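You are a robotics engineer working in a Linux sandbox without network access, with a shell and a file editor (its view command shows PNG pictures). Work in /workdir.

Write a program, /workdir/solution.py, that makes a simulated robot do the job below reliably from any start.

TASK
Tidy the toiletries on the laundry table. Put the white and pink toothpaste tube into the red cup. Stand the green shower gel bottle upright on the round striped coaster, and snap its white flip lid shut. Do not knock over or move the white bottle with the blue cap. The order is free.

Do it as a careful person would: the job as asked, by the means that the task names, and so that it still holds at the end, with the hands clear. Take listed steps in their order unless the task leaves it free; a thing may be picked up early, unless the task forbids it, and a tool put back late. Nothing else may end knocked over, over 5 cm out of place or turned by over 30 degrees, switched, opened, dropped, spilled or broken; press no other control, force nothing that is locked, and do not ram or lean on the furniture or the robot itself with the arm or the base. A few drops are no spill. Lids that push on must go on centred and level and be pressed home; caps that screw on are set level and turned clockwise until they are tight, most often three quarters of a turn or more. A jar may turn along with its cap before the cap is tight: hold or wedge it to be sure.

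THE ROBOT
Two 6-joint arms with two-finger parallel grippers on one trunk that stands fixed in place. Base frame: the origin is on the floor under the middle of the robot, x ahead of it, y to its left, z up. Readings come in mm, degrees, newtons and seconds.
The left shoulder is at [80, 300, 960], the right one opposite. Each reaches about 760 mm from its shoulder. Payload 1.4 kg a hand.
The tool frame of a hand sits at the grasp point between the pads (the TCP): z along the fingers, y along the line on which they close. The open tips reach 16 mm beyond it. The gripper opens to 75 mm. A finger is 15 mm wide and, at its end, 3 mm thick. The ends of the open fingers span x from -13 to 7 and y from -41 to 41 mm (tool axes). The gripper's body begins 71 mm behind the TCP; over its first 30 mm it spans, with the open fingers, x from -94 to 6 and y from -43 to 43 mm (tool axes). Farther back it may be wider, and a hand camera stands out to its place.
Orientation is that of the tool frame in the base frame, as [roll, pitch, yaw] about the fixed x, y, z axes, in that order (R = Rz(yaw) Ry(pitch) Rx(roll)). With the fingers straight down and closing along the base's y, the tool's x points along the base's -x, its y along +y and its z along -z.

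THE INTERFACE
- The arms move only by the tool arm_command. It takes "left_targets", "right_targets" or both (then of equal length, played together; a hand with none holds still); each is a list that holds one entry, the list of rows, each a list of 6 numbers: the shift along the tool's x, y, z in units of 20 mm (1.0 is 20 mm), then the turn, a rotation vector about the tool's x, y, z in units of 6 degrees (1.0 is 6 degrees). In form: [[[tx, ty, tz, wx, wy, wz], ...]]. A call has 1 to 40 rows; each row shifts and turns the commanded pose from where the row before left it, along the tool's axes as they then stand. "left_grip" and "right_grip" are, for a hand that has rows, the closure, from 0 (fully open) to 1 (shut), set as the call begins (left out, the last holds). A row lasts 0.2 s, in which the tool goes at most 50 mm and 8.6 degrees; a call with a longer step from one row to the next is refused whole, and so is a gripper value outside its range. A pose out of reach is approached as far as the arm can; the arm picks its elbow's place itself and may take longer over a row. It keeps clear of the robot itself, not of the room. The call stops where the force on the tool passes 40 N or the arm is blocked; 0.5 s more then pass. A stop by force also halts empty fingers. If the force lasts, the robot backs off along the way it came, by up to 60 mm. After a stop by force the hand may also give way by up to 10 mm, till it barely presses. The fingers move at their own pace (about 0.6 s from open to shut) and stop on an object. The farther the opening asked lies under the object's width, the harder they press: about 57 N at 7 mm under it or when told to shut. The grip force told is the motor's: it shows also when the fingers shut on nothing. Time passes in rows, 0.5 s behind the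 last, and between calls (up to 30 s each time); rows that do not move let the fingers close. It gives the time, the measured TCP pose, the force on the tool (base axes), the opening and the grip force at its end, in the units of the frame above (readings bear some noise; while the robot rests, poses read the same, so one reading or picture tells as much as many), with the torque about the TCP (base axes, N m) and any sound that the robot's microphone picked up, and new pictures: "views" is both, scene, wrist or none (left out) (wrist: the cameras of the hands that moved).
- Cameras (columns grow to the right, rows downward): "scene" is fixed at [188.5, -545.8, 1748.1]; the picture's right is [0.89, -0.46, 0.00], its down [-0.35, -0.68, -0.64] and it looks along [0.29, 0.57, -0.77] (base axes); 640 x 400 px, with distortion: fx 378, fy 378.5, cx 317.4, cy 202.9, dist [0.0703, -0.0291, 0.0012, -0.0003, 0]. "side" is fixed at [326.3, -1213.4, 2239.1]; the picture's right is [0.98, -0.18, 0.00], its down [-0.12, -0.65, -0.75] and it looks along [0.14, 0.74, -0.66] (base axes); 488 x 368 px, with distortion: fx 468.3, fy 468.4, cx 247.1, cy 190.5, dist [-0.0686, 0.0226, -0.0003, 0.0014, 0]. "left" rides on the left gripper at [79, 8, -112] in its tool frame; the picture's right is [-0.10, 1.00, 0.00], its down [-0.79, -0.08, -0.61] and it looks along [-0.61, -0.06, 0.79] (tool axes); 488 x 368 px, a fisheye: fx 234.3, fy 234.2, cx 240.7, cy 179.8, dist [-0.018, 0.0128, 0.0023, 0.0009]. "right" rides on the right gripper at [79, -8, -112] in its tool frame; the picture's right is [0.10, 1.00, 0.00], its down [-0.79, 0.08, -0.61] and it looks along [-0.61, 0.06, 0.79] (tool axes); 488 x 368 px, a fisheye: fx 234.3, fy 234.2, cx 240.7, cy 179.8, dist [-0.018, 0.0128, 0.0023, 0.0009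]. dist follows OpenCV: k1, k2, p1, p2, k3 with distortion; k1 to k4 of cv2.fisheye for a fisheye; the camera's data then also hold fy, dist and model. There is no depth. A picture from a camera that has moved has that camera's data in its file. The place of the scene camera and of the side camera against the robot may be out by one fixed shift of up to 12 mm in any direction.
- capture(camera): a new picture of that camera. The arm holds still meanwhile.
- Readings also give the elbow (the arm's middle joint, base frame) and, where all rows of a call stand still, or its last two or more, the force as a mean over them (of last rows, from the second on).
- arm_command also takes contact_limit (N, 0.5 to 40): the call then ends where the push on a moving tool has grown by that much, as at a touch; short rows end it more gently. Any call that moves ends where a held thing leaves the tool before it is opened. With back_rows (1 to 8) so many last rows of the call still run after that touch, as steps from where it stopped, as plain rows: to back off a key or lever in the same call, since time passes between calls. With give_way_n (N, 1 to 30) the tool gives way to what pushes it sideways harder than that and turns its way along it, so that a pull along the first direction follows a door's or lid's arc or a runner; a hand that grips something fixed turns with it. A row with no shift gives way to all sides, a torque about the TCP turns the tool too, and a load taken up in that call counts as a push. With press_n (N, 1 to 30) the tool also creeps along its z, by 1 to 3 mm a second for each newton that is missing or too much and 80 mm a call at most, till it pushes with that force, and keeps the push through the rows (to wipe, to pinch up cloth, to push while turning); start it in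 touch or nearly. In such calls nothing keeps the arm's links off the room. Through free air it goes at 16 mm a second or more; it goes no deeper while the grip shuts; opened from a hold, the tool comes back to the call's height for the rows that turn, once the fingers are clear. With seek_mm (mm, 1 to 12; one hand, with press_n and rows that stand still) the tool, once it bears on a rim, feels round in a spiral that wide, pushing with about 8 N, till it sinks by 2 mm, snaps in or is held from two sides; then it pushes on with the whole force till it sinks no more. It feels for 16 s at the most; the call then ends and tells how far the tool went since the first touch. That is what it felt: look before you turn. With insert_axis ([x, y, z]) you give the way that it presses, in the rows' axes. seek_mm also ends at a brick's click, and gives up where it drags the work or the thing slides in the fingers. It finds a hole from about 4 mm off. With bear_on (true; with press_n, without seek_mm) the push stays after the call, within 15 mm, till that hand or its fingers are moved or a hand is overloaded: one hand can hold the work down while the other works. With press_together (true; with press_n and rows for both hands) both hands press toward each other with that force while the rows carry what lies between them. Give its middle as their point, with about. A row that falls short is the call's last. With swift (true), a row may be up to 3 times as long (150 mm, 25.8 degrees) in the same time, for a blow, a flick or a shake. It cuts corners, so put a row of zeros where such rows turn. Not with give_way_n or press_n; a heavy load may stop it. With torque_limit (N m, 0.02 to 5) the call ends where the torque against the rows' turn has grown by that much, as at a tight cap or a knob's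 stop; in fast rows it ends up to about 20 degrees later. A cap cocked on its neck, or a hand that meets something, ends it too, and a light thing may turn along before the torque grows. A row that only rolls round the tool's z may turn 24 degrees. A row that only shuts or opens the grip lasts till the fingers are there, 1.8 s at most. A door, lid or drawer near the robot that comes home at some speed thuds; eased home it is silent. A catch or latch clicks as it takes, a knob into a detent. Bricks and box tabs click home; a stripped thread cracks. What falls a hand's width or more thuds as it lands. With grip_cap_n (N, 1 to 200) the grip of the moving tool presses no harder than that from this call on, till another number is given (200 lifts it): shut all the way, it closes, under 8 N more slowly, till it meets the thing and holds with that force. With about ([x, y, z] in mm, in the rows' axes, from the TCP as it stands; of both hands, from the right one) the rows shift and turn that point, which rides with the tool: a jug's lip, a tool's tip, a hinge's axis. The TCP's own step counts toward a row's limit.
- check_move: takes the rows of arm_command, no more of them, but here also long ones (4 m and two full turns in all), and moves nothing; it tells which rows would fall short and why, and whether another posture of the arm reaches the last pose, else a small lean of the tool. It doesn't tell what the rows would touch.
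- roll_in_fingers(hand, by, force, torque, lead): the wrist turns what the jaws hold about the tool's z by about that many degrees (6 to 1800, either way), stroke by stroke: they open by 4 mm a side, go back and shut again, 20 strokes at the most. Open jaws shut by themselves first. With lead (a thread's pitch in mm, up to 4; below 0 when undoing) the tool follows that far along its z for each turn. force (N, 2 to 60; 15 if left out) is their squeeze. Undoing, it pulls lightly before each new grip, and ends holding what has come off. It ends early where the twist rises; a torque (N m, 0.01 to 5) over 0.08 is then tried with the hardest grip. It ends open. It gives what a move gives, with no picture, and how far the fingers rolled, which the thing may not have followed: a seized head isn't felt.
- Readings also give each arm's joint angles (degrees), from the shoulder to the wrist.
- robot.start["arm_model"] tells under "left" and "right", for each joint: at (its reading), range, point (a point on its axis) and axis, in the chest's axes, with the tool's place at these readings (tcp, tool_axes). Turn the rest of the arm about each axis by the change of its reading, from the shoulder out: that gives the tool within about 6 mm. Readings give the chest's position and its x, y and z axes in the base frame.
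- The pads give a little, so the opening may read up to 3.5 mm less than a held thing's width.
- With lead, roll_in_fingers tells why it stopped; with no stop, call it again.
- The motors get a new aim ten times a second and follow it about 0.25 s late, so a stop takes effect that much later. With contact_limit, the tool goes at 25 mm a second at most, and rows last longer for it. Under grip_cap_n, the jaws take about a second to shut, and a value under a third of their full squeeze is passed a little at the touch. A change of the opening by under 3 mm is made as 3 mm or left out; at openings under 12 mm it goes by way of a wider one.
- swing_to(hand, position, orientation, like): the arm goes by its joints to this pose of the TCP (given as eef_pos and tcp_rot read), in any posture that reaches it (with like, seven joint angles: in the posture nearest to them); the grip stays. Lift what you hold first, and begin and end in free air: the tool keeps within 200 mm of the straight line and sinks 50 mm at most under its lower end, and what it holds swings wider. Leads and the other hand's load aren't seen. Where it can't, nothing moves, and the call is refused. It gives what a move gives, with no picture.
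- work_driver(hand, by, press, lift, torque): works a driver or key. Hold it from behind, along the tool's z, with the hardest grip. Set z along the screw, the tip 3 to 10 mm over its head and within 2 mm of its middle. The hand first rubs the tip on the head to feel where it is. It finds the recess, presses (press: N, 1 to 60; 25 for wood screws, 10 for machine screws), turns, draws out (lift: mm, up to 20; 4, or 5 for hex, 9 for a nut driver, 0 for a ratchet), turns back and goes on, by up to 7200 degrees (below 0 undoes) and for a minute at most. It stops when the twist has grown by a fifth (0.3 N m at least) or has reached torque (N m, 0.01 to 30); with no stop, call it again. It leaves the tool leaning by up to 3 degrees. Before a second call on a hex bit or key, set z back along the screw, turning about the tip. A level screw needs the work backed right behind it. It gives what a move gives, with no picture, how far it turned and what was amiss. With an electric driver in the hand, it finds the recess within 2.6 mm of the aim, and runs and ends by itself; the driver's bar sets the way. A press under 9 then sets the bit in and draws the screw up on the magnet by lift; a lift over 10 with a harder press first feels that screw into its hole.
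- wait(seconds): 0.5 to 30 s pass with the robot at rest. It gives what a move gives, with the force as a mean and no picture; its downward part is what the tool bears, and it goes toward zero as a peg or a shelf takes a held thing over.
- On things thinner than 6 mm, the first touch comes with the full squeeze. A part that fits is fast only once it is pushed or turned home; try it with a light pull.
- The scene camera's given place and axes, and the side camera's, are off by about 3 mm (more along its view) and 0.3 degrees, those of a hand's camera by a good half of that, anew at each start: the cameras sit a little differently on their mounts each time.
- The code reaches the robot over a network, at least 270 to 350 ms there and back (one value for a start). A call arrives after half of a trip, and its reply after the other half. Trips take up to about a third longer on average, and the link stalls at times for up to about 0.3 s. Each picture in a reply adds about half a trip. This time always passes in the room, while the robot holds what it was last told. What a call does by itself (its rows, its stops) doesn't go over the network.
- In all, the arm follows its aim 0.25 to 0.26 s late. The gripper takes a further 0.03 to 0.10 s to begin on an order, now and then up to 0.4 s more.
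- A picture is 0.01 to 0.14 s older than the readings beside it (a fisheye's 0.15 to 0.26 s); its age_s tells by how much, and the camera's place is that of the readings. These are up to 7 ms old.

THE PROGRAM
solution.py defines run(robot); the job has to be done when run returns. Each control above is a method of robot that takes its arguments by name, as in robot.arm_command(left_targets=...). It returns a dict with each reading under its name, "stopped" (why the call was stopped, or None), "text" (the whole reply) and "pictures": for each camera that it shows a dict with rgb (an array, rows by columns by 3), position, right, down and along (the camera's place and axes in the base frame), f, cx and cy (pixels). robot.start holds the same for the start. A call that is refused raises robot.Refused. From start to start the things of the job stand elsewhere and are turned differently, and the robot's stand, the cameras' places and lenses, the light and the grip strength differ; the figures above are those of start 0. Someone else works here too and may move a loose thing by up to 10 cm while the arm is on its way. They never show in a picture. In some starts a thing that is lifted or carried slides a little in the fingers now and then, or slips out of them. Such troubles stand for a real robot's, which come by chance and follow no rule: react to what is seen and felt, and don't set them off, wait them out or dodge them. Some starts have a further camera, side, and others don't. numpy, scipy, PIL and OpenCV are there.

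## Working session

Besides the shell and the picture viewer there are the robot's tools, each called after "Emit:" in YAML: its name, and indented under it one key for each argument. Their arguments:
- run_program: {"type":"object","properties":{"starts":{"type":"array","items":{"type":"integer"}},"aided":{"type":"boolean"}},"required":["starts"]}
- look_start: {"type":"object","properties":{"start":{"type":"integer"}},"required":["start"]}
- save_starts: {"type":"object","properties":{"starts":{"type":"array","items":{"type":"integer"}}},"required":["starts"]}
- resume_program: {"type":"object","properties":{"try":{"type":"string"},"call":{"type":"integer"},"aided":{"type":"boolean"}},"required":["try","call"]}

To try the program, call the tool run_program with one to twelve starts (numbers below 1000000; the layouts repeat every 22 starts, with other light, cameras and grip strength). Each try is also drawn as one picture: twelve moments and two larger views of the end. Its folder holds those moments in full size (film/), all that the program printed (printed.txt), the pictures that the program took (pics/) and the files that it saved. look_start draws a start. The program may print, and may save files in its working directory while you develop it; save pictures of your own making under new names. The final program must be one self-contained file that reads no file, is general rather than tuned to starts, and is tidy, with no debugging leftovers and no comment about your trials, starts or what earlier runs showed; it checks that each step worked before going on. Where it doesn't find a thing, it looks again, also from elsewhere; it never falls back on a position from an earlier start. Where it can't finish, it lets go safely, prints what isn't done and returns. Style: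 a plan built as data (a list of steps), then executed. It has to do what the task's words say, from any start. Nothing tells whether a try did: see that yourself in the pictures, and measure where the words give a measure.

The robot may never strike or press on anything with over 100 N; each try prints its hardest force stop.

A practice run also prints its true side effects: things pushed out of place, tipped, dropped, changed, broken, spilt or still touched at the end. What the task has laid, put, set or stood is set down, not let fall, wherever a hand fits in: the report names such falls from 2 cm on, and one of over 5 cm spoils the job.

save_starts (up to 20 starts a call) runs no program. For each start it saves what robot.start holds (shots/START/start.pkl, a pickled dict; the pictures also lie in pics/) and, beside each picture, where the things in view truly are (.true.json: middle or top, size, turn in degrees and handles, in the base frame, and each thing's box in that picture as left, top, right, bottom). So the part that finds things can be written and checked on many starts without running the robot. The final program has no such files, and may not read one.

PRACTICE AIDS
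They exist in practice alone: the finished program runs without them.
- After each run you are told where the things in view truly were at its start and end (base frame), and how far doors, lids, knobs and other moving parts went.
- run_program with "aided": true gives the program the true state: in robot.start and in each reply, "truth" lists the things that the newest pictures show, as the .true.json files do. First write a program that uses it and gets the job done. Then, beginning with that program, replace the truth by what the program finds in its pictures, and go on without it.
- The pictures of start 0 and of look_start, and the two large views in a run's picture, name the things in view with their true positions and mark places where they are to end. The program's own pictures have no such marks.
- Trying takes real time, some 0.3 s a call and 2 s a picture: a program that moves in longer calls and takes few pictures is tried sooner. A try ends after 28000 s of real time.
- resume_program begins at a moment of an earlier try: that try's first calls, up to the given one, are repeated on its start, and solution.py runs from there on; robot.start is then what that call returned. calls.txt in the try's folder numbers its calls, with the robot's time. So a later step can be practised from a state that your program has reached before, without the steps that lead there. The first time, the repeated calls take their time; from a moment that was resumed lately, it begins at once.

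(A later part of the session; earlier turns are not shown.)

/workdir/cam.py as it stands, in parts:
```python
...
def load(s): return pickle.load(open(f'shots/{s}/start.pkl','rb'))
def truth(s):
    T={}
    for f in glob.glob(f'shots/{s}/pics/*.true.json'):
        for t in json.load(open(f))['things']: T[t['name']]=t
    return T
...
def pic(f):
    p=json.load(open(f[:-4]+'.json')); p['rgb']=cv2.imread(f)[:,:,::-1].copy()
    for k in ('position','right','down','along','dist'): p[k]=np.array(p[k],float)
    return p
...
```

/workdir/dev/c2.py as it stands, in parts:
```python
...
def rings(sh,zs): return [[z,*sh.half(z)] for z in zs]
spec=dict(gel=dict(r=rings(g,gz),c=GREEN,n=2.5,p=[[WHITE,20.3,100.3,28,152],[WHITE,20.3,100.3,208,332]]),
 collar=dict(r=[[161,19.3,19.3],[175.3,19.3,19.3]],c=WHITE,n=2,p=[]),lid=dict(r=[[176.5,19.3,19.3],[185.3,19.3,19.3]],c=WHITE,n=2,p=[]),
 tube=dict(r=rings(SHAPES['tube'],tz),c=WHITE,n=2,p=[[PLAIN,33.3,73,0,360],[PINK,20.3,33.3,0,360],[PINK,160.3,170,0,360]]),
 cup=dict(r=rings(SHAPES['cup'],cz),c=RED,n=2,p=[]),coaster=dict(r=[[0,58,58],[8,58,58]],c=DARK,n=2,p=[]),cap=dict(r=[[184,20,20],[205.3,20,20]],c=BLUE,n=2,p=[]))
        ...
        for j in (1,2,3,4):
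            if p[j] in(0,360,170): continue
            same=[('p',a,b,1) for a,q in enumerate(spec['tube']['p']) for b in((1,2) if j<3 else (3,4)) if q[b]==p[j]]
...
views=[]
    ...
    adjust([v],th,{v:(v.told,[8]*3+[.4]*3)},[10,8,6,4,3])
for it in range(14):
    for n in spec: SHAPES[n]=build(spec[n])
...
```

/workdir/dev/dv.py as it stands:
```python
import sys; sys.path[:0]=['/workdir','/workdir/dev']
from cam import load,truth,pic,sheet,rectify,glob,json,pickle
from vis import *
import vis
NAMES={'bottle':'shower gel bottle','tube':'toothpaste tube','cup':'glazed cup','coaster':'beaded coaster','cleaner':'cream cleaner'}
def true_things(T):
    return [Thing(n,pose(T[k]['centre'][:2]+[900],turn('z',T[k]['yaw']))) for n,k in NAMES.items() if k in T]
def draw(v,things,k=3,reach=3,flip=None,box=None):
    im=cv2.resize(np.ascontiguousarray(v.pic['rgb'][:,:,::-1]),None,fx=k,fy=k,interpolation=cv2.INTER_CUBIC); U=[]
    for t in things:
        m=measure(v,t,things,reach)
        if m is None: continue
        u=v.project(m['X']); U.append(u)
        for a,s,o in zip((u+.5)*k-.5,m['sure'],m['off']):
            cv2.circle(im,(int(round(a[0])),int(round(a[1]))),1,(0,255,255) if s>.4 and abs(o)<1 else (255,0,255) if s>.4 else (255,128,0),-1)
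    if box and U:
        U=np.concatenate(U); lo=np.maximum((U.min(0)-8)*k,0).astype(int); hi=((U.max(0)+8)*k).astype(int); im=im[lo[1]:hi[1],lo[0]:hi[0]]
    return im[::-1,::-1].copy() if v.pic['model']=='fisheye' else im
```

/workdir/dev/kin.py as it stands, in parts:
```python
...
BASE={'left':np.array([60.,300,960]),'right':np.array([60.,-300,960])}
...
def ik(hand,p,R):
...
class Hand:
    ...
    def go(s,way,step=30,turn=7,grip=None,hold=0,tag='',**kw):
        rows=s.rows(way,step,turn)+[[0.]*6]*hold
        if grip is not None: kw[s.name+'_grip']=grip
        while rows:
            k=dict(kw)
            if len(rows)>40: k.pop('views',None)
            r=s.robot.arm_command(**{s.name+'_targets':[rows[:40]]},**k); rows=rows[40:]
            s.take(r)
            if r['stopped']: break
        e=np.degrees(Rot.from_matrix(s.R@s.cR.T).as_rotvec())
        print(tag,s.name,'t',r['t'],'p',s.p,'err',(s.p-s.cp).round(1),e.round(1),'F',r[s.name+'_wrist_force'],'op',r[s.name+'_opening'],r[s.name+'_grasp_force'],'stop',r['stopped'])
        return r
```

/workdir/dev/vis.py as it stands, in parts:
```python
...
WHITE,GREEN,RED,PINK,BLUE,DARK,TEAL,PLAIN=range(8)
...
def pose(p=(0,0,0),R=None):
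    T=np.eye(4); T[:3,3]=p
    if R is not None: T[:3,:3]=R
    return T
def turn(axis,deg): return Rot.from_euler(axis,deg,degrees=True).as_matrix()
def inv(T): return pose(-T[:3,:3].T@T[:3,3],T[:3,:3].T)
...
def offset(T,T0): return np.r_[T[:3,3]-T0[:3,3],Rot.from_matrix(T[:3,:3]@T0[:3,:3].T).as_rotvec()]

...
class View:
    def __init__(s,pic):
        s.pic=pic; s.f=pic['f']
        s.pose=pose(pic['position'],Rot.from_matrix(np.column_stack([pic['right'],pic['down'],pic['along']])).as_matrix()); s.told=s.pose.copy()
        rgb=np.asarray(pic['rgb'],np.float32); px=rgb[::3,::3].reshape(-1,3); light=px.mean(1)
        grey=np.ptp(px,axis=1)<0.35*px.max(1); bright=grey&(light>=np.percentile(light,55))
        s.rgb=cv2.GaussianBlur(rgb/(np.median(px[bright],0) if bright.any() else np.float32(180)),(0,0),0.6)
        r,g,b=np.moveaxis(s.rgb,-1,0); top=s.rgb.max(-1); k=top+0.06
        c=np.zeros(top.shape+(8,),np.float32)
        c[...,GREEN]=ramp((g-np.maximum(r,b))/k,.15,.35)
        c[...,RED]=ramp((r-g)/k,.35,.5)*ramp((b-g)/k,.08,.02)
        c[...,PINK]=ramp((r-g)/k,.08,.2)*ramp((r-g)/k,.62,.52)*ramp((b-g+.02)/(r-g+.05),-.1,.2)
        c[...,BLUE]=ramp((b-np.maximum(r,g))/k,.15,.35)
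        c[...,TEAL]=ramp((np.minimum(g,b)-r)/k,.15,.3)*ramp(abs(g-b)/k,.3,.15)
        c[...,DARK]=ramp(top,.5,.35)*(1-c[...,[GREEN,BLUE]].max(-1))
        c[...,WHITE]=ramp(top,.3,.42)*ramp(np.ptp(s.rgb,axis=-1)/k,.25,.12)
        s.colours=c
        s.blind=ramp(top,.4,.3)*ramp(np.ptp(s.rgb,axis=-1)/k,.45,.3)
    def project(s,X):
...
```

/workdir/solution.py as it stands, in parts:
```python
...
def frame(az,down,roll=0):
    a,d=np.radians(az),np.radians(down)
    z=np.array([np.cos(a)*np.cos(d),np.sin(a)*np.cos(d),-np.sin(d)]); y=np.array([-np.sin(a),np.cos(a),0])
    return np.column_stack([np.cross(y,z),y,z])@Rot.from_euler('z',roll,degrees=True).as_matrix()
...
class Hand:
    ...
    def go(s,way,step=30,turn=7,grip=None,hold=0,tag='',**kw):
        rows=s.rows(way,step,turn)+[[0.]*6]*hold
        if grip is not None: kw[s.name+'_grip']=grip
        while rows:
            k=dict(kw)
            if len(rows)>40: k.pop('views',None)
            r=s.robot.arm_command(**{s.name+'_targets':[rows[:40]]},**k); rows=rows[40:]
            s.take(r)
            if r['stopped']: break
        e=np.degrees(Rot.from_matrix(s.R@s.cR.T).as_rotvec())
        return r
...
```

View /workdir/viz/a.png

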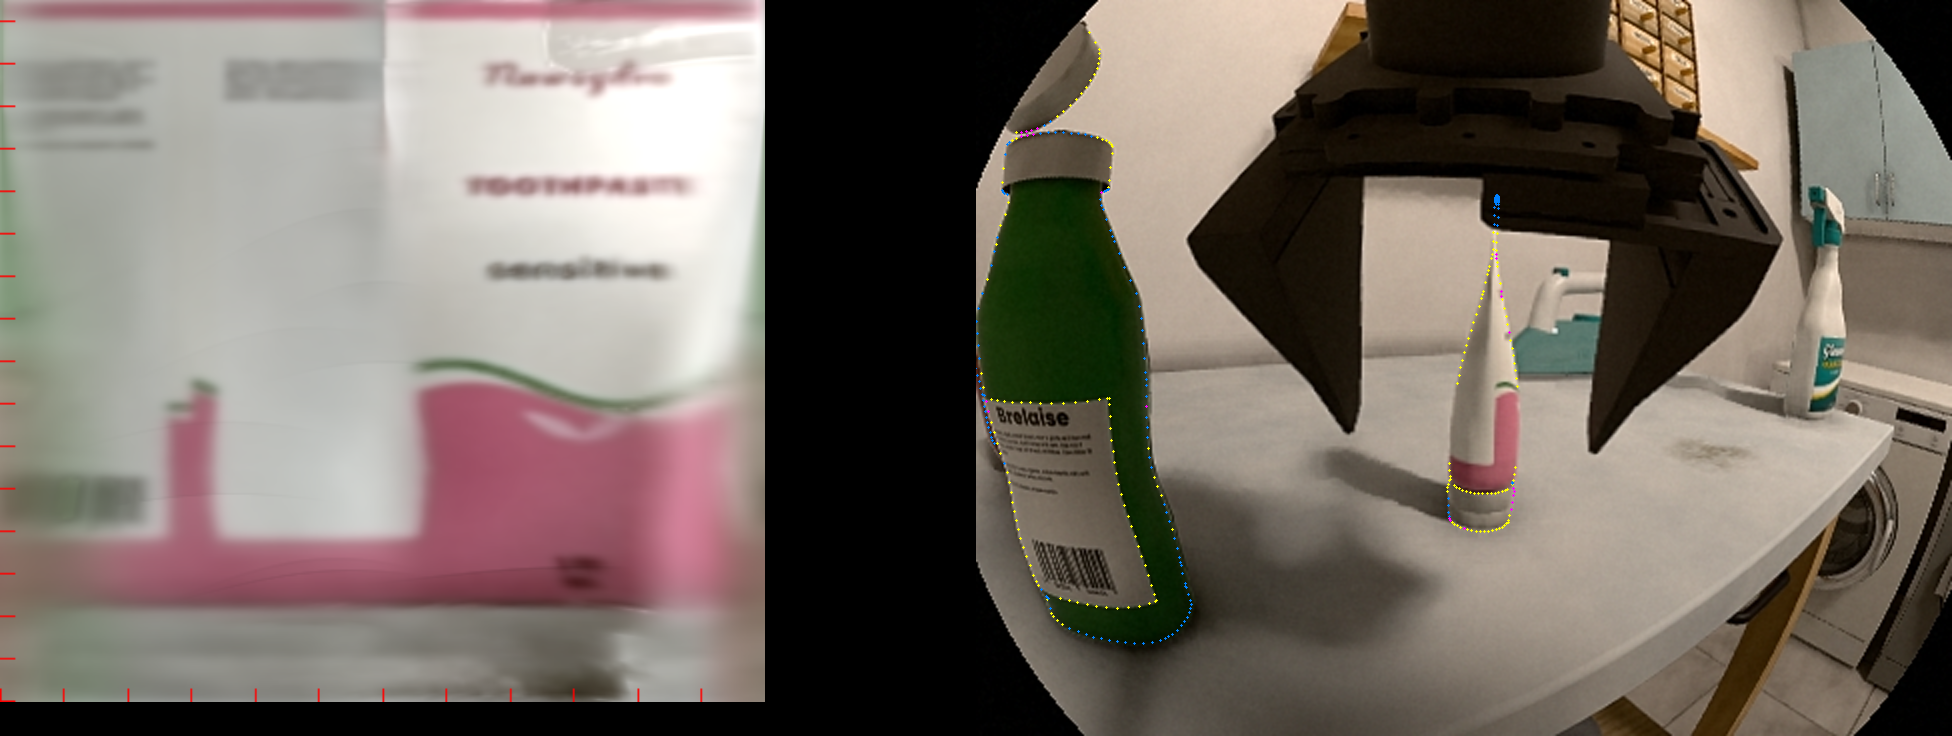

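```bash
cd /workdir; sed -i 's/s.blind=ramp(top,.4,.3)/s.blind=ramp(top,.33,.25)/' dev/vis.py; cat > dev/c2x.py <<'E'
spec['tube']['p']=[[PLAIN,63.3,82.3,197.2,343.2],[PLAIN,63.3,82.3,79.2,101.2],[PINK,22.3,38.2,0,360],[PINK,38.2,63.3,197.2,343.2],[PINK,38.2,63.3,79.2,101.2],[PINK,160.8,170,0,360]]
spec['tube']['r']=[[z,a,b] for z,a,b in [(0,17,17),(21,17.3,17.3),(40,18.2,18),(55,19,17.2),(70,20,15.8),(85,21.5,13.4),(100,23.3,10),(120,25.6,4.9),(140,27.3,1.6),(165.2,27.9,.9)]]
spec['gel']['r']=[list(r) for r in [(0,29,17),(4.1,33,20),(22,33.3,21),(35.2,33.4,21.2),(50,32.2,20.6),(65.2,29.8,19.2),(80,31.1,20.2),(96,33.1,20.7),(110,33.5,20.5),(122,32.6,19.8),(131,28.4,17.4),(140,23.7,16.4),(148,19.2,16.4),(155,15.8,15.6),(163,14.3,14)]]
E
sed -i 's/if p\[j\] in(0,360,170): continue/if p[j] in(0,360,170,63.3): continue/; s/for it in range(14)/for it in range(8)/' dev/c2.py; export OPENBLAS_NUM_THREADS=1; time python3 dev/c2.py; rm dev/c2x.py
cat > dev/c3.py <<'E'
from dv import *
import kin
np.set_printoptions(precision=1,suppress=True,linewidth=170)
CAM={}
def chain(hand,q):
    a,q2,q3,q4,b,c=np.radians(q); er=np.array([np.cos(a),np.sin(a),0]); et=np.array([-np.sin(a),np.cos(a),0]); Z=np.array([0,0,1.])
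    dr=lambda s: er*np.sin(s)+Z*np.cos(s)
    B=kin.BASE[hand]; S=B+20*er; E=S+kin.L1*dr(q2); W=E+kin.L2*dr(q2+q3-np.radians(kin.KNEE)); s=q2+q3+q4; P=W+kin.L3*dr(s)
    z=dr(s)*np.cos(b)+et*np.sin(b); n=-er*np.cos(s)+Z*np.sin(s)
    return [(B,Z),(S,et),(E,et),(W,et),(P,n),(P,z)]
D=pickle.load(open('dev/c1.pkl','rb'))
for s in (0,1,7,17):
  for hand in('left','right'):
    d=load(s); Tt=pose(d[hand+'_eef_pos'],turn('xyz',d[hand+'_tcp_rot'])); mount=inv(Tt)@View(d['pictures'][hand]).told
    Js=[];es=[];qs=[]
    for f,s2,T,su in D:
        if s2!=s or hand not in f or su<.55: continue
        v=View(pic(f)); tool=v.told@inv(mount); q=kin.ik(hand,tool[:3,3],tool[:3,:3])[0]
        J=np.array([np.r_[np.cross(ax,v.told[:3,3]-pt)*np.pi/180,ax] for pt,ax in chain(hand,q)]).T
        e=offset(T,v.told); e[3:]*=180/np.pi; Js.append(J); es.append(e); qs.append(q)
    W=np.r_[[1/2]*3,[1/.4]*3]; A=np.vstack([J*W[:,None] for J in Js]); x=np.linalg.lstsq(A,np.concatenate([e*W for e in es]),rcond=None)[0]
    res=np.array([e-J@x for J,e in zip(Js,es)])
    print(s,hand,len(es),'offsets',x,'rms',np.sqrt((res**2).mean(0)),'const-model rms',np.array(es).std(0))
    if (s,hand) in[(0,'left'),(17,'right')]:
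        for q,J,e in zip(qs,Js,es): print('    ',q.round(),e,np.linalg.solve(J,e))
E
python3 dev/c3.py
```

```text
1 0.6715381493423589 0.7185800466670856 0.4258701957937751
5 0.67800392385264 0.718711343563454 0.4445198248159571
gel [(0.0, 29.5, 17.5), (4.1, 33.1, 19.8), (22.0, 33.1, 21.2), (35.2, 33.4, 21.6), (50.0, 32.2, 20.8), (65.2, 29.8, 19.2), (80.0, 31.2, 20.5), (96.0, 33.2, 20.4), (110.0, 33.5, 20.1), (122.0, 32.6, 19.8), (131.0, 28.3, 16.9), (140.0, 23.7, 16.1), (148.0, 19.2, 17.0), (155.0, 15.8, 15.6), (163.0, 14.4, 13.8)] 2.62 [(0.0, 21.0, 95.2, 34.8, 145.2), (0.0, 21.0, 95.2, 214.8, 325.2)]
collar [(160.9, 19.3, 19.3), (174.7, 19.3, 19.3)] 2 []
lid [(174.8, 19.0, 19.0), (184.4, 19.0, 19.0)] 2 []
tube [(0.0, 17.5, 17.2), (21.0, 16.7, 16.9), (40.0, 17.8, 17.9), (55.0, 18.5, 17.6), (70.0, 19.7, 16.1), (85.0, 21.6, 13.3), (100.0, 23.3, 9.9), (120.0, 25.6, 4.4), (140.0, 27.4, 0.8), (164.9, 27.9, 0.9)] 2.05 [(7.0, 63.3, 82.3, 196.3, 344.0), (7.0, 63.3, 82.3, 78.3, 100.8), (3.0, 22.1, 37.9, 0.0, 360.0), (3.0, 37.9, 63.3, 196.3, 344.0), (3.0, 37.9, 63.3, 78.3, 100.8), (3.0, 160.7, 170.0, 0.0, 360.0)]
cup [(0.0, 29.0, 29.0), (12.0, 32.8, 32.7), (25.0, 38.3, 38.2), (40.0, 39.4, 39.3), (60.0, 39.6, 39.6), (89.6, 42.4, 42.3)] 2 []
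coaster [(0.0, 57.2, 57.2), (8.0, 57.2, 57.2)] 2 []
cap [(191.7, 19.4, 19.4), (213.6, 19.4, 19.4)] 2 []
0 left 5 offsets [ 0.1  2.5 -2.3  2.4  1.7 -0.9] rms [1.6 2.8 1.4 0.2 0.2 0.2] const-model rms [2.  1.9 2.3 0.8 0.8 0.2]
     [-34. -13. 134. -10.  -0.   0.] [ 3.8 -2.2 -3.9  1.2  2.5  1.9] [ 0.2  3.  -2.2  2.   1.4 -1. ]
     [-34. -11. 152. -51.  -0.   0.] [ 4.6 -2.8 -7.4  0.4  2.9  1.4] [ 0.4  3.1 -2.   1.5  1.  -1.3]
     [-47.   6. 104.  31.  25. -28.] [ 6.9  2.4 -3.   2.4  0.7  1.8] [ 0.9  2.1 -1.8  1.9  1.4  0. ]
     [-21.   7. 103.  32. -25.  29.] [ 0.9 -2.8 -1.2  2.   2.8  1.6] [-0.5  2.8 -2.8  2.8  2.  -1.2]
     [-34.  14.  64.  72.  -0.   1.] [ 2.8 -1.3 -0.8  2.6  1.5  1.9] [ 0.1  2.5 -2.4  2.6  2.1 -0.9]
0 right 9 offsets [ 0.2 -1.   0.4 -0.6  0.5 -0.5] rms [1.2 1.1 1.4 0.1 0.2 0.2] const-model rms [0.9 1.  1.5 0.4 0.4 0.2]
1 left 9 offsets [ 1.   2.8 -2.4  3.3 -0.6  3.9] rms [1.4 3.6 1.8 0.2 0.3 0.1] const-model rms [1.5 4.2 1.9 1.2 0.4 0.5]
1 right 7 offsets [-0.3 -0.2 -0.1  0.   0.5  3.3] rms [2.9 3.7 2.2 0.2 0.5 0.2] const-model rms [3.3 2.2 1.6 0.5 1.2 0.7]
7 left 9 offsets [ 2.3  3.9 -2.6  4.8 -2.3 -0.4] rms [4.2 6.3 6.3 0.4 0.8 0.4] const-model rms [4.2 7.7 2.4 2.  1.1 0.5]
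7 right 8 offsets [ 1.2 -2.5  1.3 -2.1 -1.4  0.4] rms [2.2 1.6 1.8 0.3 0.2 0.2] const-model rms [1.8 1.6 2.1 0.7 0.1 0.2]
17 left 9 offsets [-0.2 -1.9  2.  -2.3 -0.6  0.7] rms [1.9 3.8 2.6 0.5 0.5 0.3] const-model rms [1.3 3.6 2.8 0.4 0.8 0.3]
17 right 10 offsets [ 2.1  2.8 -2.1  2.1 -2.8 -3.9] rms [2.2 3.9 3.  0.3 0.4 0.4] const-model rms [2.9 3.3 0.9 0.4 1.1 0.9]
     [  5. -26.  90.  72. -10.  11.] [ 3.3 -5.6 -4.9 -4.8  2.8  3. ] [ 2.5  1.4  0.9  0.3 -2.9 -3.5]
     [-8.  4. 83. 33. -1.  1.] [ 3.4  1.3 -3.8 -4.5  3.5  1.6] [ 2.3  2.3 -2.   2.4 -3.1 -4. ]
     [-20.   5.  82.  37.  30. -20.] [ 9.   4.8 -4.3 -3.8  1.6  1.5] [ 2.9  1.5 -0.8  0.9 -3.5 -3. ]
     [  3.   6.  82.  38. -31.  21.] [ 1.9 -1.2 -3.6 -4.5  5.1  0.8] [ 1.5  3.7 -3.7  3.5 -3.  -3.6]
     [ -9.  -9. 120.   0.  -1.   0.] [ 6.2 -0.4 -5.1 -4.5  3.7  1.1] [ 2.3  3.3 -2.3  1.9 -2.9 -4.3]
     [ -9. -10. 134. -23.  -1.   0.] [ 7.2 -0.5 -5.8 -4.5  3.5  0.2] [ 2.4  3.5 -2.4  1.7 -3.  -4.5]
     [ -9.  -8. 125.   3.  -1.   0.] [ 6.4 -1.6 -3.4 -4.4  3.8  2. ] [ 2.2  3.5 -2.6  2.1 -2.6 -4.2]
     [-26.   2. 113.  15.  39. -28.] [11.2  5.3 -3.3 -3.6  1.7  1.9] [ 3.3  2.  -1.4  1.2 -3.6 -2.8]
     [  8.   3. 112.  15. -40.  28.] [ 1.8 -4.9 -3.7 -4.7  5.3  1.3] [ 0.7  3.8 -3.6  2.9 -2.1 -4.4]
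     [-9.  2. 99. 37. -0.  1.] [ 5.8 -0.2 -3.1 -3.9  3.3  3.4] [ 2.3  2.9 -2.1  1.9 -2.6 -3.7]
real	1m6.815s
user	1m5.743s
sys	0m1.144s
```

```bash
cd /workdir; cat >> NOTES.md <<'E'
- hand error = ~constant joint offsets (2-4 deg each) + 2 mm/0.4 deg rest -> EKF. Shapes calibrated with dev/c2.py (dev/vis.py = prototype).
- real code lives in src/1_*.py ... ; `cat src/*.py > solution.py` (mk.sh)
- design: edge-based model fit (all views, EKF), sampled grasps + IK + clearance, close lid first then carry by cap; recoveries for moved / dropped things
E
mkdir -p src; cat > src/1_base.py <<'E'
"""Tidy the toiletries: shut the gel bottle's lid, stand it on the coaster, put the tube in the cup.

The things are found by fitting their known shapes to the edges in all pictures at once; the
same fit tells how far the cameras and the arms' joints are off. Units: mm, degrees, newtons.
A pose is a 4 x 4 matrix in the base frame.
"""
import itertools

import cv2
import numpy as np
from scipy.spatial.transform import Rotation

TABLE = 900.0                                   # height of the table top
UP = np.array([0.0, 0.0, 1.0])
RAD = np.pi / 180


class Trouble(Exception):
    """An attempt at a step didn't work; the step may be tried anew."""


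# ---------------------------------------------------------------- geometry

def unit(v):
    return v / (np.linalg.norm(v, axis=-1, keepdims=True) + 1e-12)


def ramp(v, zero, one):
    return np.clip((v - zero) / (one - zero), 0, 1)


def turn(axes, degrees):
    return Rotation.from_euler(axes, degrees, degrees=True).as_matrix()


def pose(place=(0, 0, 0), axes=np.eye(3)):
    """A pose, or a stack of them."""
    place, axes = np.asarray(place, float), np.asarray(axes, float)
    T = np.zeros(np.broadcast_shapes(place.shape[:-1], axes.shape[:-2]) + (4, 4))
    T[..., :3, :3], T[..., :3, 3], T[..., 3, 3] = axes, place, 1
    return T


def inverse(T):
    back = np.swapaxes(T[..., :3, :3], -1, -2)
    return pose(-(back @ T[..., :3, 3:])[..., 0], back)


def apply(T, points):
    return np.asarray(points, float) @ T[:3, :3].T + T[:3, 3]


def shifted(T, by):
    return pose(T[..., :3, 3] + by, T[..., :3, :3])


def nudged(T, step):
    """T shifted by step[:3] and turned about its own origin by step[3:] (radians)."""
    return pose(T[:3, 3] + step[:3], Rotation.from_rotvec(step[3:]).as_matrix() @ T[:3, :3])


def difference(T, origin):
    """The step that nudges origin into T."""
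    return np.r_[T[:3, 3] - origin[:3, 3],
                 Rotation.from_matrix(T[:3, :3] @ origin[:3, :3].T).as_rotvec()]


def apart(T, other):
    """Distance and angle between two poses."""
    step = difference(T, other)
    return np.linalg.norm(step[:3]), np.linalg.norm(step[3:]) / RAD


def between(start, end, stride, swing):
    """Evenly spaced poses after start, up to and with end."""
    step, (far, angle) = difference(end, start), apart(end, start)
    count = int(max(far / stride, angle / swing)) + 1
    part = np.arange(1, count + 1)[:, None] / count
    return pose(start[:3, 3] + part * step[:3],
                Rotation.from_rotvec(part * step[3:]).as_matrix() @ start[:3, :3])


def pointing(heading, dip):
    """Tool axes: fingers toward the heading, dipped below level, closing sideways."""
    a, d = np.broadcast_arrays(np.radians(heading), np.radians(dip))
    z = np.stack([np.cos(a) * np.cos(d), np.sin(a) * np.cos(d), -np.sin(d)], -1)
    y = np.stack([-np.sin(a), np.cos(a), 0 * a], -1)
    return np.stack([np.cross(y, z), y, z], -1)


def bearing(v):
    return np.degrees(np.arctan2(v[..., 1], v[..., 0]))


def spread(*sigmas):
    """Variances from three lengths and three angles."""
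    return (np.array(sigmas, float) * [1, 1, 1, RAD, RAD, RAD]) ** 2


E
cat > src/2_things.py <<'E'
# ---------------------------------------------------------------- the things

WHITE, GREEN, RED, PINK, BLUE, DARK, TEAL, MOTLEY = range(8)


class Shape:
    """A body lofted through rings (height, half width, half depth), with painted patches.

    A patch is (colour, from height, to height, from angle, to angle). MOTLEY faces show no
    edge that can be relied on.
    """

    def __init__(self, rings, colour, patches=(), power=2.0):
        self.rings, self.power = np.array(rings, float), power
        self.low, self.high, self.radius = rings[0][0], rings[-1][0], self.rings[:, 1:].max()
        marks = np.unique(np.r_[self.rings[:, 0], [z for p in patches for z in p[1:3]]])
        levels = [np.linspace(a, b, int((b - a) / 5) + 1, endpoint=False)
                  for a, b in zip(marks, marks[1:])]
        levels = np.concatenate([[self.low], *levels, [self.high, self.high]])
        angles = np.unique(np.r_[np.arange(0, 360, 7.5), [a % 360 for p in patches for a in p[3:]]])
        wide, deep = self.half(levels)
        wide[[0, -1]] = deep[[0, -1]] = 0
        c, s = np.cos(angles * RAD), np.sin(angles * RAD)
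        r = (abs(c) ** power + abs(s) ** power) ** (-1 / power)
        here = np.stack([np.outer(wide, r * c), np.outer(deep, r * s), np.outer(levels, 1 + 0 * r)], -1)
        onward = np.roll(here, -1, 1)

        area = np.cross(onward[1:] - here[:-1], here[1:] - onward[:-1]).reshape(-1, 3) / 2
        self.area, self.normal = np.linalg.norm(area, axis=1), unit(area)
        self.centre = ((here[1:] + here[:-1] + onward[1:] + onward[:-1]) / 4).reshape(-1, 3)
        self.colour = np.full(len(area), colour)
        around = np.tile(angles + np.diff(np.r_[angles, 360]) / 2, len(levels) - 1)
        for paint, z0, z1, a0, a1 in patches:
            within = (z0 <= self.centre[:, 2]) & (self.centre[:, 2] <= z1)
            self.colour[within & ((around - a0) % 360 < a1 - a0)] = paint

        faces = np.arange(len(area)).reshape(len(levels) - 1, -1)
        self.sides = (np.r_[faces[1:-1].ravel(), faces[:-1].ravel()],
                      np.r_[np.roll(faces, 1, 1)[1:-1].ravel(), faces[1:].ravel()])
        tails = np.concatenate([here[1:-2], here[1:-1]]).reshape(-1, 3)
        heads = np.concatenate([here[2:-1], onward[1:-1]]).reshape(-1, 3)
        self.middle, self.edge = (tails + heads) / 2, heads - tails

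    def half(self, z):
        return (np.interp(z, self.rings[:, 0], self.rings[:, 1]),
                np.interp(z, self.rings[:, 0], self.rings[:, 2]))

    def outline(self, eye):
        """The edges that show from the eye: points, outward normals, inner colours, lengths."""
        ray = unit(eye - self.middle)
        n1, n2 = (self.normal[side] for side in self.sides)
        c1, c2 = (self.colour[side] for side in self.sides)
        d1, d2 = (n1 * ray).sum(1), (n2 * ray).sum(1)
        rim = (d1 > 0) != (d2 > 0)
        border = (np.minimum(d1, d2) > 0.3) & (c1 != c2) & (np.maximum(c1, c2) != MOTLEY)
        first = np.where(rim, d1 > 0, c1 != WHITE)
        colour = np.where(first, c1, c2)
        k = np.flatnonzero((rim | border) & (colour != MOTLEY))
        across = np.cross(self.edge[k], ray[k])
        onward = self.centre[self.sides[1][k]] - self.centre[self.sides[0][k]]
        sign = np.sign((across * onward).sum(1)) * np.where(first[k], 1, -1)
        out = np.where(rim[k, None], abs(d2[k, None]) * n1[k] + abs(d1[k, None]) * n2[k],
                       across * sign[:, None])
        return self.middle[k], unit(out), colour[k], np.linalg.norm(across, axis=1)

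    def hides(self, eye, points):
        """Which of the points lie behind or in this body, seen from the eye."""
        ray = eye - points + 1e-6
        flat = (ray[:, :2] ** 2).sum(1)
        nearest, half = -(points[:, :2] * ray[:, :2]).sum(1) / flat, self.radius / np.sqrt(flat)
        ends = np.sort((np.array([[self.low], [self.high]]) - points[:, 2]) / ray[:, 2], axis=0)
        enter = np.maximum(np.maximum(nearest - half, ends[0]), 0)
        leave = np.minimum(np.minimum(nearest + half, ends[1]), 1)
        hidden = leave > enter
        along = np.linspace(enter[hidden], leave[hidden], 15, axis=1)
        p = points[hidden, None] + along[..., None] * ray[hidden, None]
        wide, deep = self.half(p[..., 2])
        hidden[hidden] = ((abs(p[..., 0]) / (wide + 0.5)) ** self.power
                          + (abs(p[..., 1]) / np.maximum(deep + 0.5, 3)) ** self.power < 1).any(1)
        return hidden

    def distance(self, points):
        x, y, z = np.moveaxis(points, -1, 0)
        wide, deep = self.half(z)
        side = np.hypot(np.maximum(abs(x) - wide + deep, 0), y) - deep
        end = np.maximum(self.low - z, z - self.high)
        return np.where((side > 0) & (end > 0), np.hypot(side, end), np.maximum(side, end))


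SHAPES = {
    "gel": Shape([(0, 29.5, 17.5), (4, 33, 19.8), (21, 33.2, 21), (35, 33.4, 21.3), (50, 32.2, 20.7),
                  (65, 29.8, 19.2), (80, 31.2, 20.2), (95, 33.2, 20.5), (110, 33.5, 20.3),
                  (122, 32.6, 19.8), (131, 28.3, 17.2), (140, 23.7, 16.4), (148, 19.2, 16.4),
                  (155, 15.8, 15.6), (163, 14.4, 14)],
                 GREEN, [(WHITE, 21, 95, 35, 145), (WHITE, 21, 95, 215, 325)], power=2.6),
    "collar": Shape([(161, 19.3, 19.3), (174.8, 19.3, 19.3)], WHITE),
    "lid": Shape([(175, 19, 19), (184.4, 19, 19)], WHITE),
    "tube": Shape([(0, 17.2, 17.2), (22, 17, 17), (38, 17.8, 17.8), (55, 18.6, 17.5), (70, 19.7, 16),
                   (85, 21.6, 13.3), (100, 23.3, 9.9), (120, 25.6, 4.5), (140, 27.4, 1.2),
                   (165, 27.9, 0.9)],
                  WHITE, [(PINK, 22, 38, 0, 360), (PINK, 160.7, 165, 0, 360),
                          (PINK, 38, 63, 196, 344), (MOTLEY, 63, 82, 196, 344),
                          (PINK, 38, 63, 78, 101), (MOTLEY, 63, 82, 78, 101)]),
    "cup": Shape([(0, 29, 29), (12, 32.8, 32.8), (25, 38.2, 38.2), (40, 39.4, 39.4),
                  (60, 39.8, 39.8), (89.5, 42.3, 42.3)], RED),
    "coaster": Shape([(0, 57.2, 57.2), (8, 57.2, 57.2)], DARK),
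    "cleaner": Shape([(0, 38, 38), (150, 38, 38), (180, 20, 20), (193, 17, 17)], MOTLEY),
    "cap": Shape([(191.7, 19.4, 19.4), (213.6, 19.4, 19.4)], BLUE),
}
HINGE = np.array([0, 19.5, 177.0])              # of the flip lid; its axis is the bottle's x


def circle(radius, height, colour, weight, count=8):
    return [(radius * np.cos(a), radius * np.sin(a), height, colour, weight / count)
            for a in np.arange(count) * 2 * np.pi / count]


# For each thing: its parts; clues (x, y, z, colour, weight) for finding it in a picture; the
# turns to try when it stands; and, if it can fall over, the height and slope of its lying axis.
KINDS = {
    "cup": dict(parts=["cup"], turns=[0],
                clues=circle(22, 25, RED, 0.5, 4) + circle(30, 75, RED, 0.5, 4)
                + circle(75, 45, RED, -1)),
    "cleaner": dict(parts=["cleaner", "cap"], turns=[0],
                    clues=circle(8, 203, BLUE, 0.8, 4) + circle(50, 203, BLUE, -0.8, 4)
                    + [(0, 0, 150, WHITE, 0.2)]),
    "bottle": dict(parts=["gel", "collar", "lid"], turns=range(0, 180, 45), lying=(21, 0),
                   clues=[(0, 0, z, GREEN, 0.25) for z in (2, 110, 128, 145)]
                   + [(0, 0, z, GREEN, -0.5) for z in (-45, 200)]),
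    "coaster": dict(parts=["coaster"], turns=[0],
                    clues=circle(55, 6, DARK, 0.8, 12) + circle(32, 8, WHITE, -0.6)
                    + circle(32, 8, RED, -0.3) + circle(74, 0, WHITE, 0.6, 12)),
    "tube": dict(parts=["tube"], turns=range(0, 360, 45), lying=(18, 6),
                 clues=circle(10, 30, PINK, 0.8, 4) + [(0, 0, 163, PINK, 0.3)]
                 + [(0, 0, z, WHITE, 0.1) for z in (105, 135)]
                 + [(0, 0, z, PINK, -0.3) for z in (-25, 110)]),
}


class Thing:
    def __init__(self, name):
        self.name, self.kind = name, KINDS[name]
        self.pose = None                        # of the middle of its foot, z along its axis
        self.lid = None                         # the lid's angle, once it has been seen
        self.seen = False                       # whether the last look found it

    @property
    def place(self):
        return self.pose[:3, 3]

    @property
    def lean(self):
        return np.degrees(np.arccos(np.clip(self.pose[2, 2], -1, 1)))

    def parts(self):
        for part in self.kind["parts"]:
            if part != "lid":
                yield SHAPES[part], self.pose
            elif self.lid is not None:
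                yield SHAPES[part], self.pose @ pose(HINGE, turn("x", -self.lid)) @ pose(-HINGE)

    def distance(self, points):
        return np.min([shape.distance(apply(inverse(T), points)) for shape, T in self.parts()], 0)

    def postures(self):
        """The ways in which it can rest on the table, at x = y = 0, in groups that look alike."""
        yield [pose(TABLE * UP, turn("z", yaw)) for yaw in self.kind["turns"]]
        if "lying" in self.kind:
            height, slope = self.kind["lying"]
            for yaw in range(0, 360, 20):
                yield [pose((TABLE + height) * UP, turn("zxz", [roll, 90 + slope, yaw]))
                       for roll in (0, 180)]


E
cat > src/3_view.py <<'E'
# ---------------------------------------------------------------- pictures

class View:
    """One picture, sorted into colours, with the camera that took it."""

    def __init__(self, picture, links):
        self.lens, self.links = picture, links
        axes = np.column_stack([picture[k] for k in ("right", "down", "along")])
        self.told = pose(picture["position"], Rotation.from_matrix(axes).as_matrix())
        self.pose = self.told

        rgb = np.asarray(picture["rgb"], np.float32)
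        some = rgb[::3, ::3].reshape(-1, 3)
        light = some.mean(1)
        pale = (np.ptp(some, axis=1) < 0.35 * some.max(1)) & (light >= np.percentile(light, 55))
        white = np.median(some[pale], 0) if pale.any() else np.float32(180)
        self.rgb = cv2.GaussianBlur(rgb / white, (0, 0), 0.6)
        top = self.rgb.max(-1)
        r, g, b = np.moveaxis(self.rgb, -1, 0) / (top + 0.06)
        vivid = np.ptp(self.rgb, axis=-1) / (top + 0.06)
        green, blue = ramp(g - np.maximum(r, b), 0.15, 0.35), ramp(b - np.maximum(r, g), 0.15, 0.35)
        self.colours = {
            WHITE: ramp(top, 0.3, 0.42) * ramp(vivid, 0.25, 0.12),
            GREEN: green,
            RED: ramp(r - g, 0.35, 0.5) * ramp(b - g, 0.08, 0.02),
            PINK: ramp(r - g, 0.08, 0.2) * ramp(r - g, 0.62, 0.52)
            * ramp((b - g + 0.02) / (abs(r - g) + 0.05), -0.1, 0.2),
            BLUE: blue,
            DARK: ramp(top, 0.55, 0.35) * (1 - np.maximum(green, blue)),
            TEAL: ramp(np.minimum(g, b) - r, 0.15, 0.3) * ramp(abs(g - b), 0.3, 0.15),
        }
        self.blind = ramp(top, 0.33, 0.25) * ramp(vivid, 0.45, 0.3)      # the black hands

    @property
    def eye(self):
        return self.pose[:3, 3]

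    def pixels(self, points):
        x, y, z = np.moveaxis((points - self.eye) @ self.pose[:3, :3], -1, 0)
        k = self.lens["dist"]
        if self.lens["model"] == "fisheye":
            r = np.hypot(x, y) + 1e-9
            angle = np.arctan2(r, z)
            gain = angle * np.polyval([k[3], k[2], k[1], k[0], 1], angle ** 2) / r
            u, v, outside = x * gain, y * gain, angle > 1.1
        else:
            x, y = x / np.maximum(z, 1), y / np.maximum(z, 1)
            r2 = x * x + y * y
            gain = np.polyval([k[4], k[1], k[0], 1], r2)
            u = x * gain + 2 * k[2] * x * y + k[3] * (r2 + 2 * x * x)
            v = y * gain + 2 * k[3] * x * y + k[2] * (r2 + 2 * y * y)
            outside = r2 > 1.6
        uv = np.stack([self.lens["f"] * u + self.lens["cx"], self.lens["fy"] * v + self.lens["cy"]], -1)
        return np.where(outside[..., None], -99, uv).astype(np.float32)

    @staticmethod
    def read(image, pixels, outside=0):
        return cv2.remap(image, pixels[..., 0], pixels[..., 1], cv2.INTER_LINEAR, borderValue=outside)

    def pixel_size(self, points):
        return np.linalg.norm(points - self.eye, axis=-1) / self.lens["f"]

    def shows(self, points, things=(), own=None):
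        """Which of the points lie in the picture, hidden neither by the things nor by an arm."""
        uv = self.pixels(points)
        free = ((uv > 1) & (uv < np.array(self.rgb.shape[1::-1]) - 2)).all(1)
        ray = points - self.eye
        along = np.clip((self.links - self.eye) @ ray.T / (ray ** 2).sum(1), 0, 1)
        miss = np.linalg.norm(self.eye + along[..., None] * ray - self.links[:, None], axis=-1)
        free &= (miss > LINK_RADIUS).all(0)
        for shape, T in (part for thing in things for part in thing.parts()):
            if shape is not own and free.any():
                back = inverse(T)
                free[free] = ~shape.hides(apply(back, self.eye), apply(back, points[free]))
        return free

    def edges(self, thing, things, reach, only=None):
        """Looks for the thing's edges within reach pixels of where its pose puts them.

        Gives the points, their outward normals, and for each: by how many pixels the picture's
        edge lies farther out, how sure that is, and its length in pixels as far as it shows.
        """
        found = []
        for shape, T in thing.parts():
            if only in (None, shape):
                points, out, colour, length = shape.outline(apply(inverse(T), self.eye))
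                points, out = apply(T, points), out @ T[:3, :3].T
                keep = (colour != WHITE) | (reach <= 4)
                keep[keep] = self.shows(points[keep], things, shape)
                found.append((points[keep], out[keep], colour[keep], length[keep]))
        points, out, colour, length = map(np.concatenate, zip(*found))
        if not len(points):
            return points, out, length, length, length
        size = self.pixel_size(points)
        ladder = np.arange(-reach - 2, reach + 2.1, 0.5)
        uv = self.pixels(points[:, None] + ladder[:, None] * (out * size[:, None])[:, None])
        rgb, blind = self.read(self.rgb, uv), self.read(self.blind, uv, 1)
        own = np.zeros_like(blind)
        for c in np.unique(colour):
            own[colour == c] = self.read(self.colours[c], uv[colour == c])

        white = (colour == WHITE)[:, None]
        step = np.linalg.norm(rgb[:, 5:-3] - rgb[:, 3:-5], axis=-1)
        sure = (np.maximum(own[:, 1:-7], own[:, 2:-6])
                * np.where(white, 1, 1 - np.minimum(own[:, 7:-1], own[:, 8:]))
                * (1 - np.maximum(blind[:, 7:-1], blind[:, 8:]))
                * np.where(white, 0.6 * ramp(step, 0.012, 0.07), ramp(step, 0.03, 0.12)))
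        sure = sure[:, 1:-1] * (step[:, 1:-1] >= step[:, :-2]) * (step[:, 1:-1] > step[:, 2:])
        ladder, n = ladder[5:-5], np.arange(len(points))
        best = np.argmax(sure * np.sqrt(step[:, 1:-1]) / (1 + (1.5 * ladder / reach) ** 2), 1)
        a, b, c = (step[n, best + i] for i in range(3))
        off = ladder[best] + 0.25 * np.clip((a - c) / np.minimum(a - 2 * b + c, -1e-9), -1, 1)
        shown = 1 - blind[:, blind.shape[1] // 2 + 3]
        return points, out, off, sure[n, best], length / size * shown

    def match(self, thing, things, only=None):
        """Pixels of the thing's outline that the picture bears out, and all that should show."""
        points, _, off, sure, length = self.edges(thing, things, 3, only)
        slack = np.hypot(0.8, 1.0 / self.pixel_size(points))
        return np.array([(length * sure * np.exp(-0.5 * (off / slack) ** 2)).sum(), length.sum()])

    def colour_match(self, thing, things):
        """Pixels of the thing's coloured faces that have their colour, and all that should show."""
        sums = np.zeros(2)
        for shape, T in thing.parts():
            facing = (shape.normal * unit(apply(inverse(T), self.eye) - shape.centre)).sum(1)
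            k = np.flatnonzero((facing > 0.3) & np.isin(shape.colour, (GREEN, RED, PINK, BLUE)))[::3]
            k = k[self.shows(apply(T, shape.centre[k]), things, shape)]
            if len(k):
                points = apply(T, shape.centre[k])
                uv = self.pixels(points)[None]
                area = 3 * shape.area[k] * facing[k] / self.pixel_size(points) ** 2
                area = area * (1 - self.read(self.blind, uv, 1)[0])
                sums += area @ self.read(self.colours[shape.colour[k[0]]], uv)[0], area.sum()
        return sums


def edge_equations(view, thing, things, reach):
    """What the view says about the thing: normal equations over the steps of both poses."""
    points, out, off, sure, length = view.edges(thing, things, reach)
    size = view.pixel_size(points)
    weight = (sure * np.minimum(length, 6) / 12 / (0.5 ** 2 + (0.5 / size) ** 2)
              / (1 + (off / (0.3 * reach)) ** 2) * min(1, (4 / reach) ** 2))
    slope = np.c_[out, np.cross(points - thing.place, out),
                  -out, -np.cross(points - view.eye, out)] / size[:, None]
    return slope.T @ (slope * weight[:, None]), slope.T @ (weight * off)


E
cat > src/4_arm.py <<'E'
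# ---------------------------------------------------------------- the arms

BASES = {"left": np.array([60.0, 300, 960]), "right": np.array([60.0, -300, 960])}
SHOULDER, UPPER_ARM, FOREARM, WRIST_LINK = 20.0, 264.0, 252.2, 74.0
ELBOW_BEND = 13.76 * RAD                        # the elbow's reading when the arm is straight
WRIST_TO_TCP = np.array([44.0, 0, 166.4])
JOINT_RANGES = np.array([[-100, -88, 2, -88, -88, -118], [100, 118, 175, 88, 88, 118]]) * RAD
LINK_RADIUS = 40.0
FULLY_OPEN = 75.0

# Balls (x, y, z, radius) that cover a finger (y counted from its pad) and the rest of the hand.
FINGER_BALLS = np.array([(-3, 2, 9, 9), (-6, 6, -8, 11), (-7, 11, -28, 13), (-28, 9, -28, 12),
                         (-8, 16, -52, 15), (-35, 16, -52, 15), (-60, 15, -55, 15), (-82, 15, -58, 14)])
HAND_BALLS = np.array([(x, y, -88, 22) for x in (-14, -44, -74) for y in (-23, 23)]
                      + [(-44, 0, z, 34) for z in (-125, -165, -205)]
                      + [(20, 0, -125, 12), (50, 0, -125, 12), (87, 0, -124, 23)])


def joint_angles(side, T):
    """Joint angles (radians) for poses of the tool, and how much reach is left over."""
    wrist = T[..., :3, 3] - T[..., :3, :3] @ WRIST_TO_TCP - BASES[side]
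    x, z = T[..., :3, 0], T[..., :3, 2]
    ahead = unit(wrist * [1, 1, 0])
    sideways = np.arcsin(np.clip((z * np.cross(UP, ahead)).sum(-1), -1, 1))
    pitch = (np.arctan2((z * ahead).sum(-1), z[..., 2]) + np.pi / 3) % (2 * np.pi) - np.pi / 3
    out = (wrist * ahead).sum(-1) - SHOULDER - WRIST_LINK * np.sin(pitch)
    high = wrist[..., 2] - WRIST_LINK * np.cos(pitch)
    far = np.hypot(out, high)

    def corner(a, b, opposite):
        return np.arccos(np.clip((a * a + b * b - opposite ** 2) / (2 * a * b), -1, 1))

    shoulder = np.arctan2(out, high) - corner(UPPER_ARM, far, FOREARM)
    elbow = np.pi - corner(UPPER_ARM, FOREARM, far) + ELBOW_BEND
    unrolled = ahead * np.cos(pitch)[..., None] - UP * np.sin(pitch)[..., None]
    roll = np.arctan2((x * np.cross(z, unrolled)).sum(-1), (x * unrolled).sum(-1))
    angles = [bearing(ahead) * RAD, shoulder, elbow, pitch - shoulder - elbow, sideways, roll]
    return np.stack(angles, -1), UPPER_ARM + FOREARM - far


def skeleton(side, angles):
    """For joint angles: a point on each joint's axis, the axes, and the tool's pose."""
    heading, shoulder, elbow, nod, sideways, roll = np.moveaxis(angles, -1, 0)[..., None]
    ahead = np.concatenate([np.cos(heading), np.sin(heading), 0 * heading], -1)
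    across = np.cross(UP, ahead)

    def along(pitch):
        return ahead * np.sin(pitch) + UP * np.cos(pitch)

    pitch = shoulder + elbow + nod
    points = list(itertools.accumulate([
        BASES[side] + 0 * ahead, SHOULDER * ahead, UPPER_ARM * along(shoulder),
        FOREARM * along(shoulder + elbow - ELBOW_BEND), WRIST_LINK * along(pitch), 0 * ahead]))
    z = along(pitch) * np.cos(sideways) + across * np.sin(sideways)
    unrolled = along(pitch + np.pi / 2)
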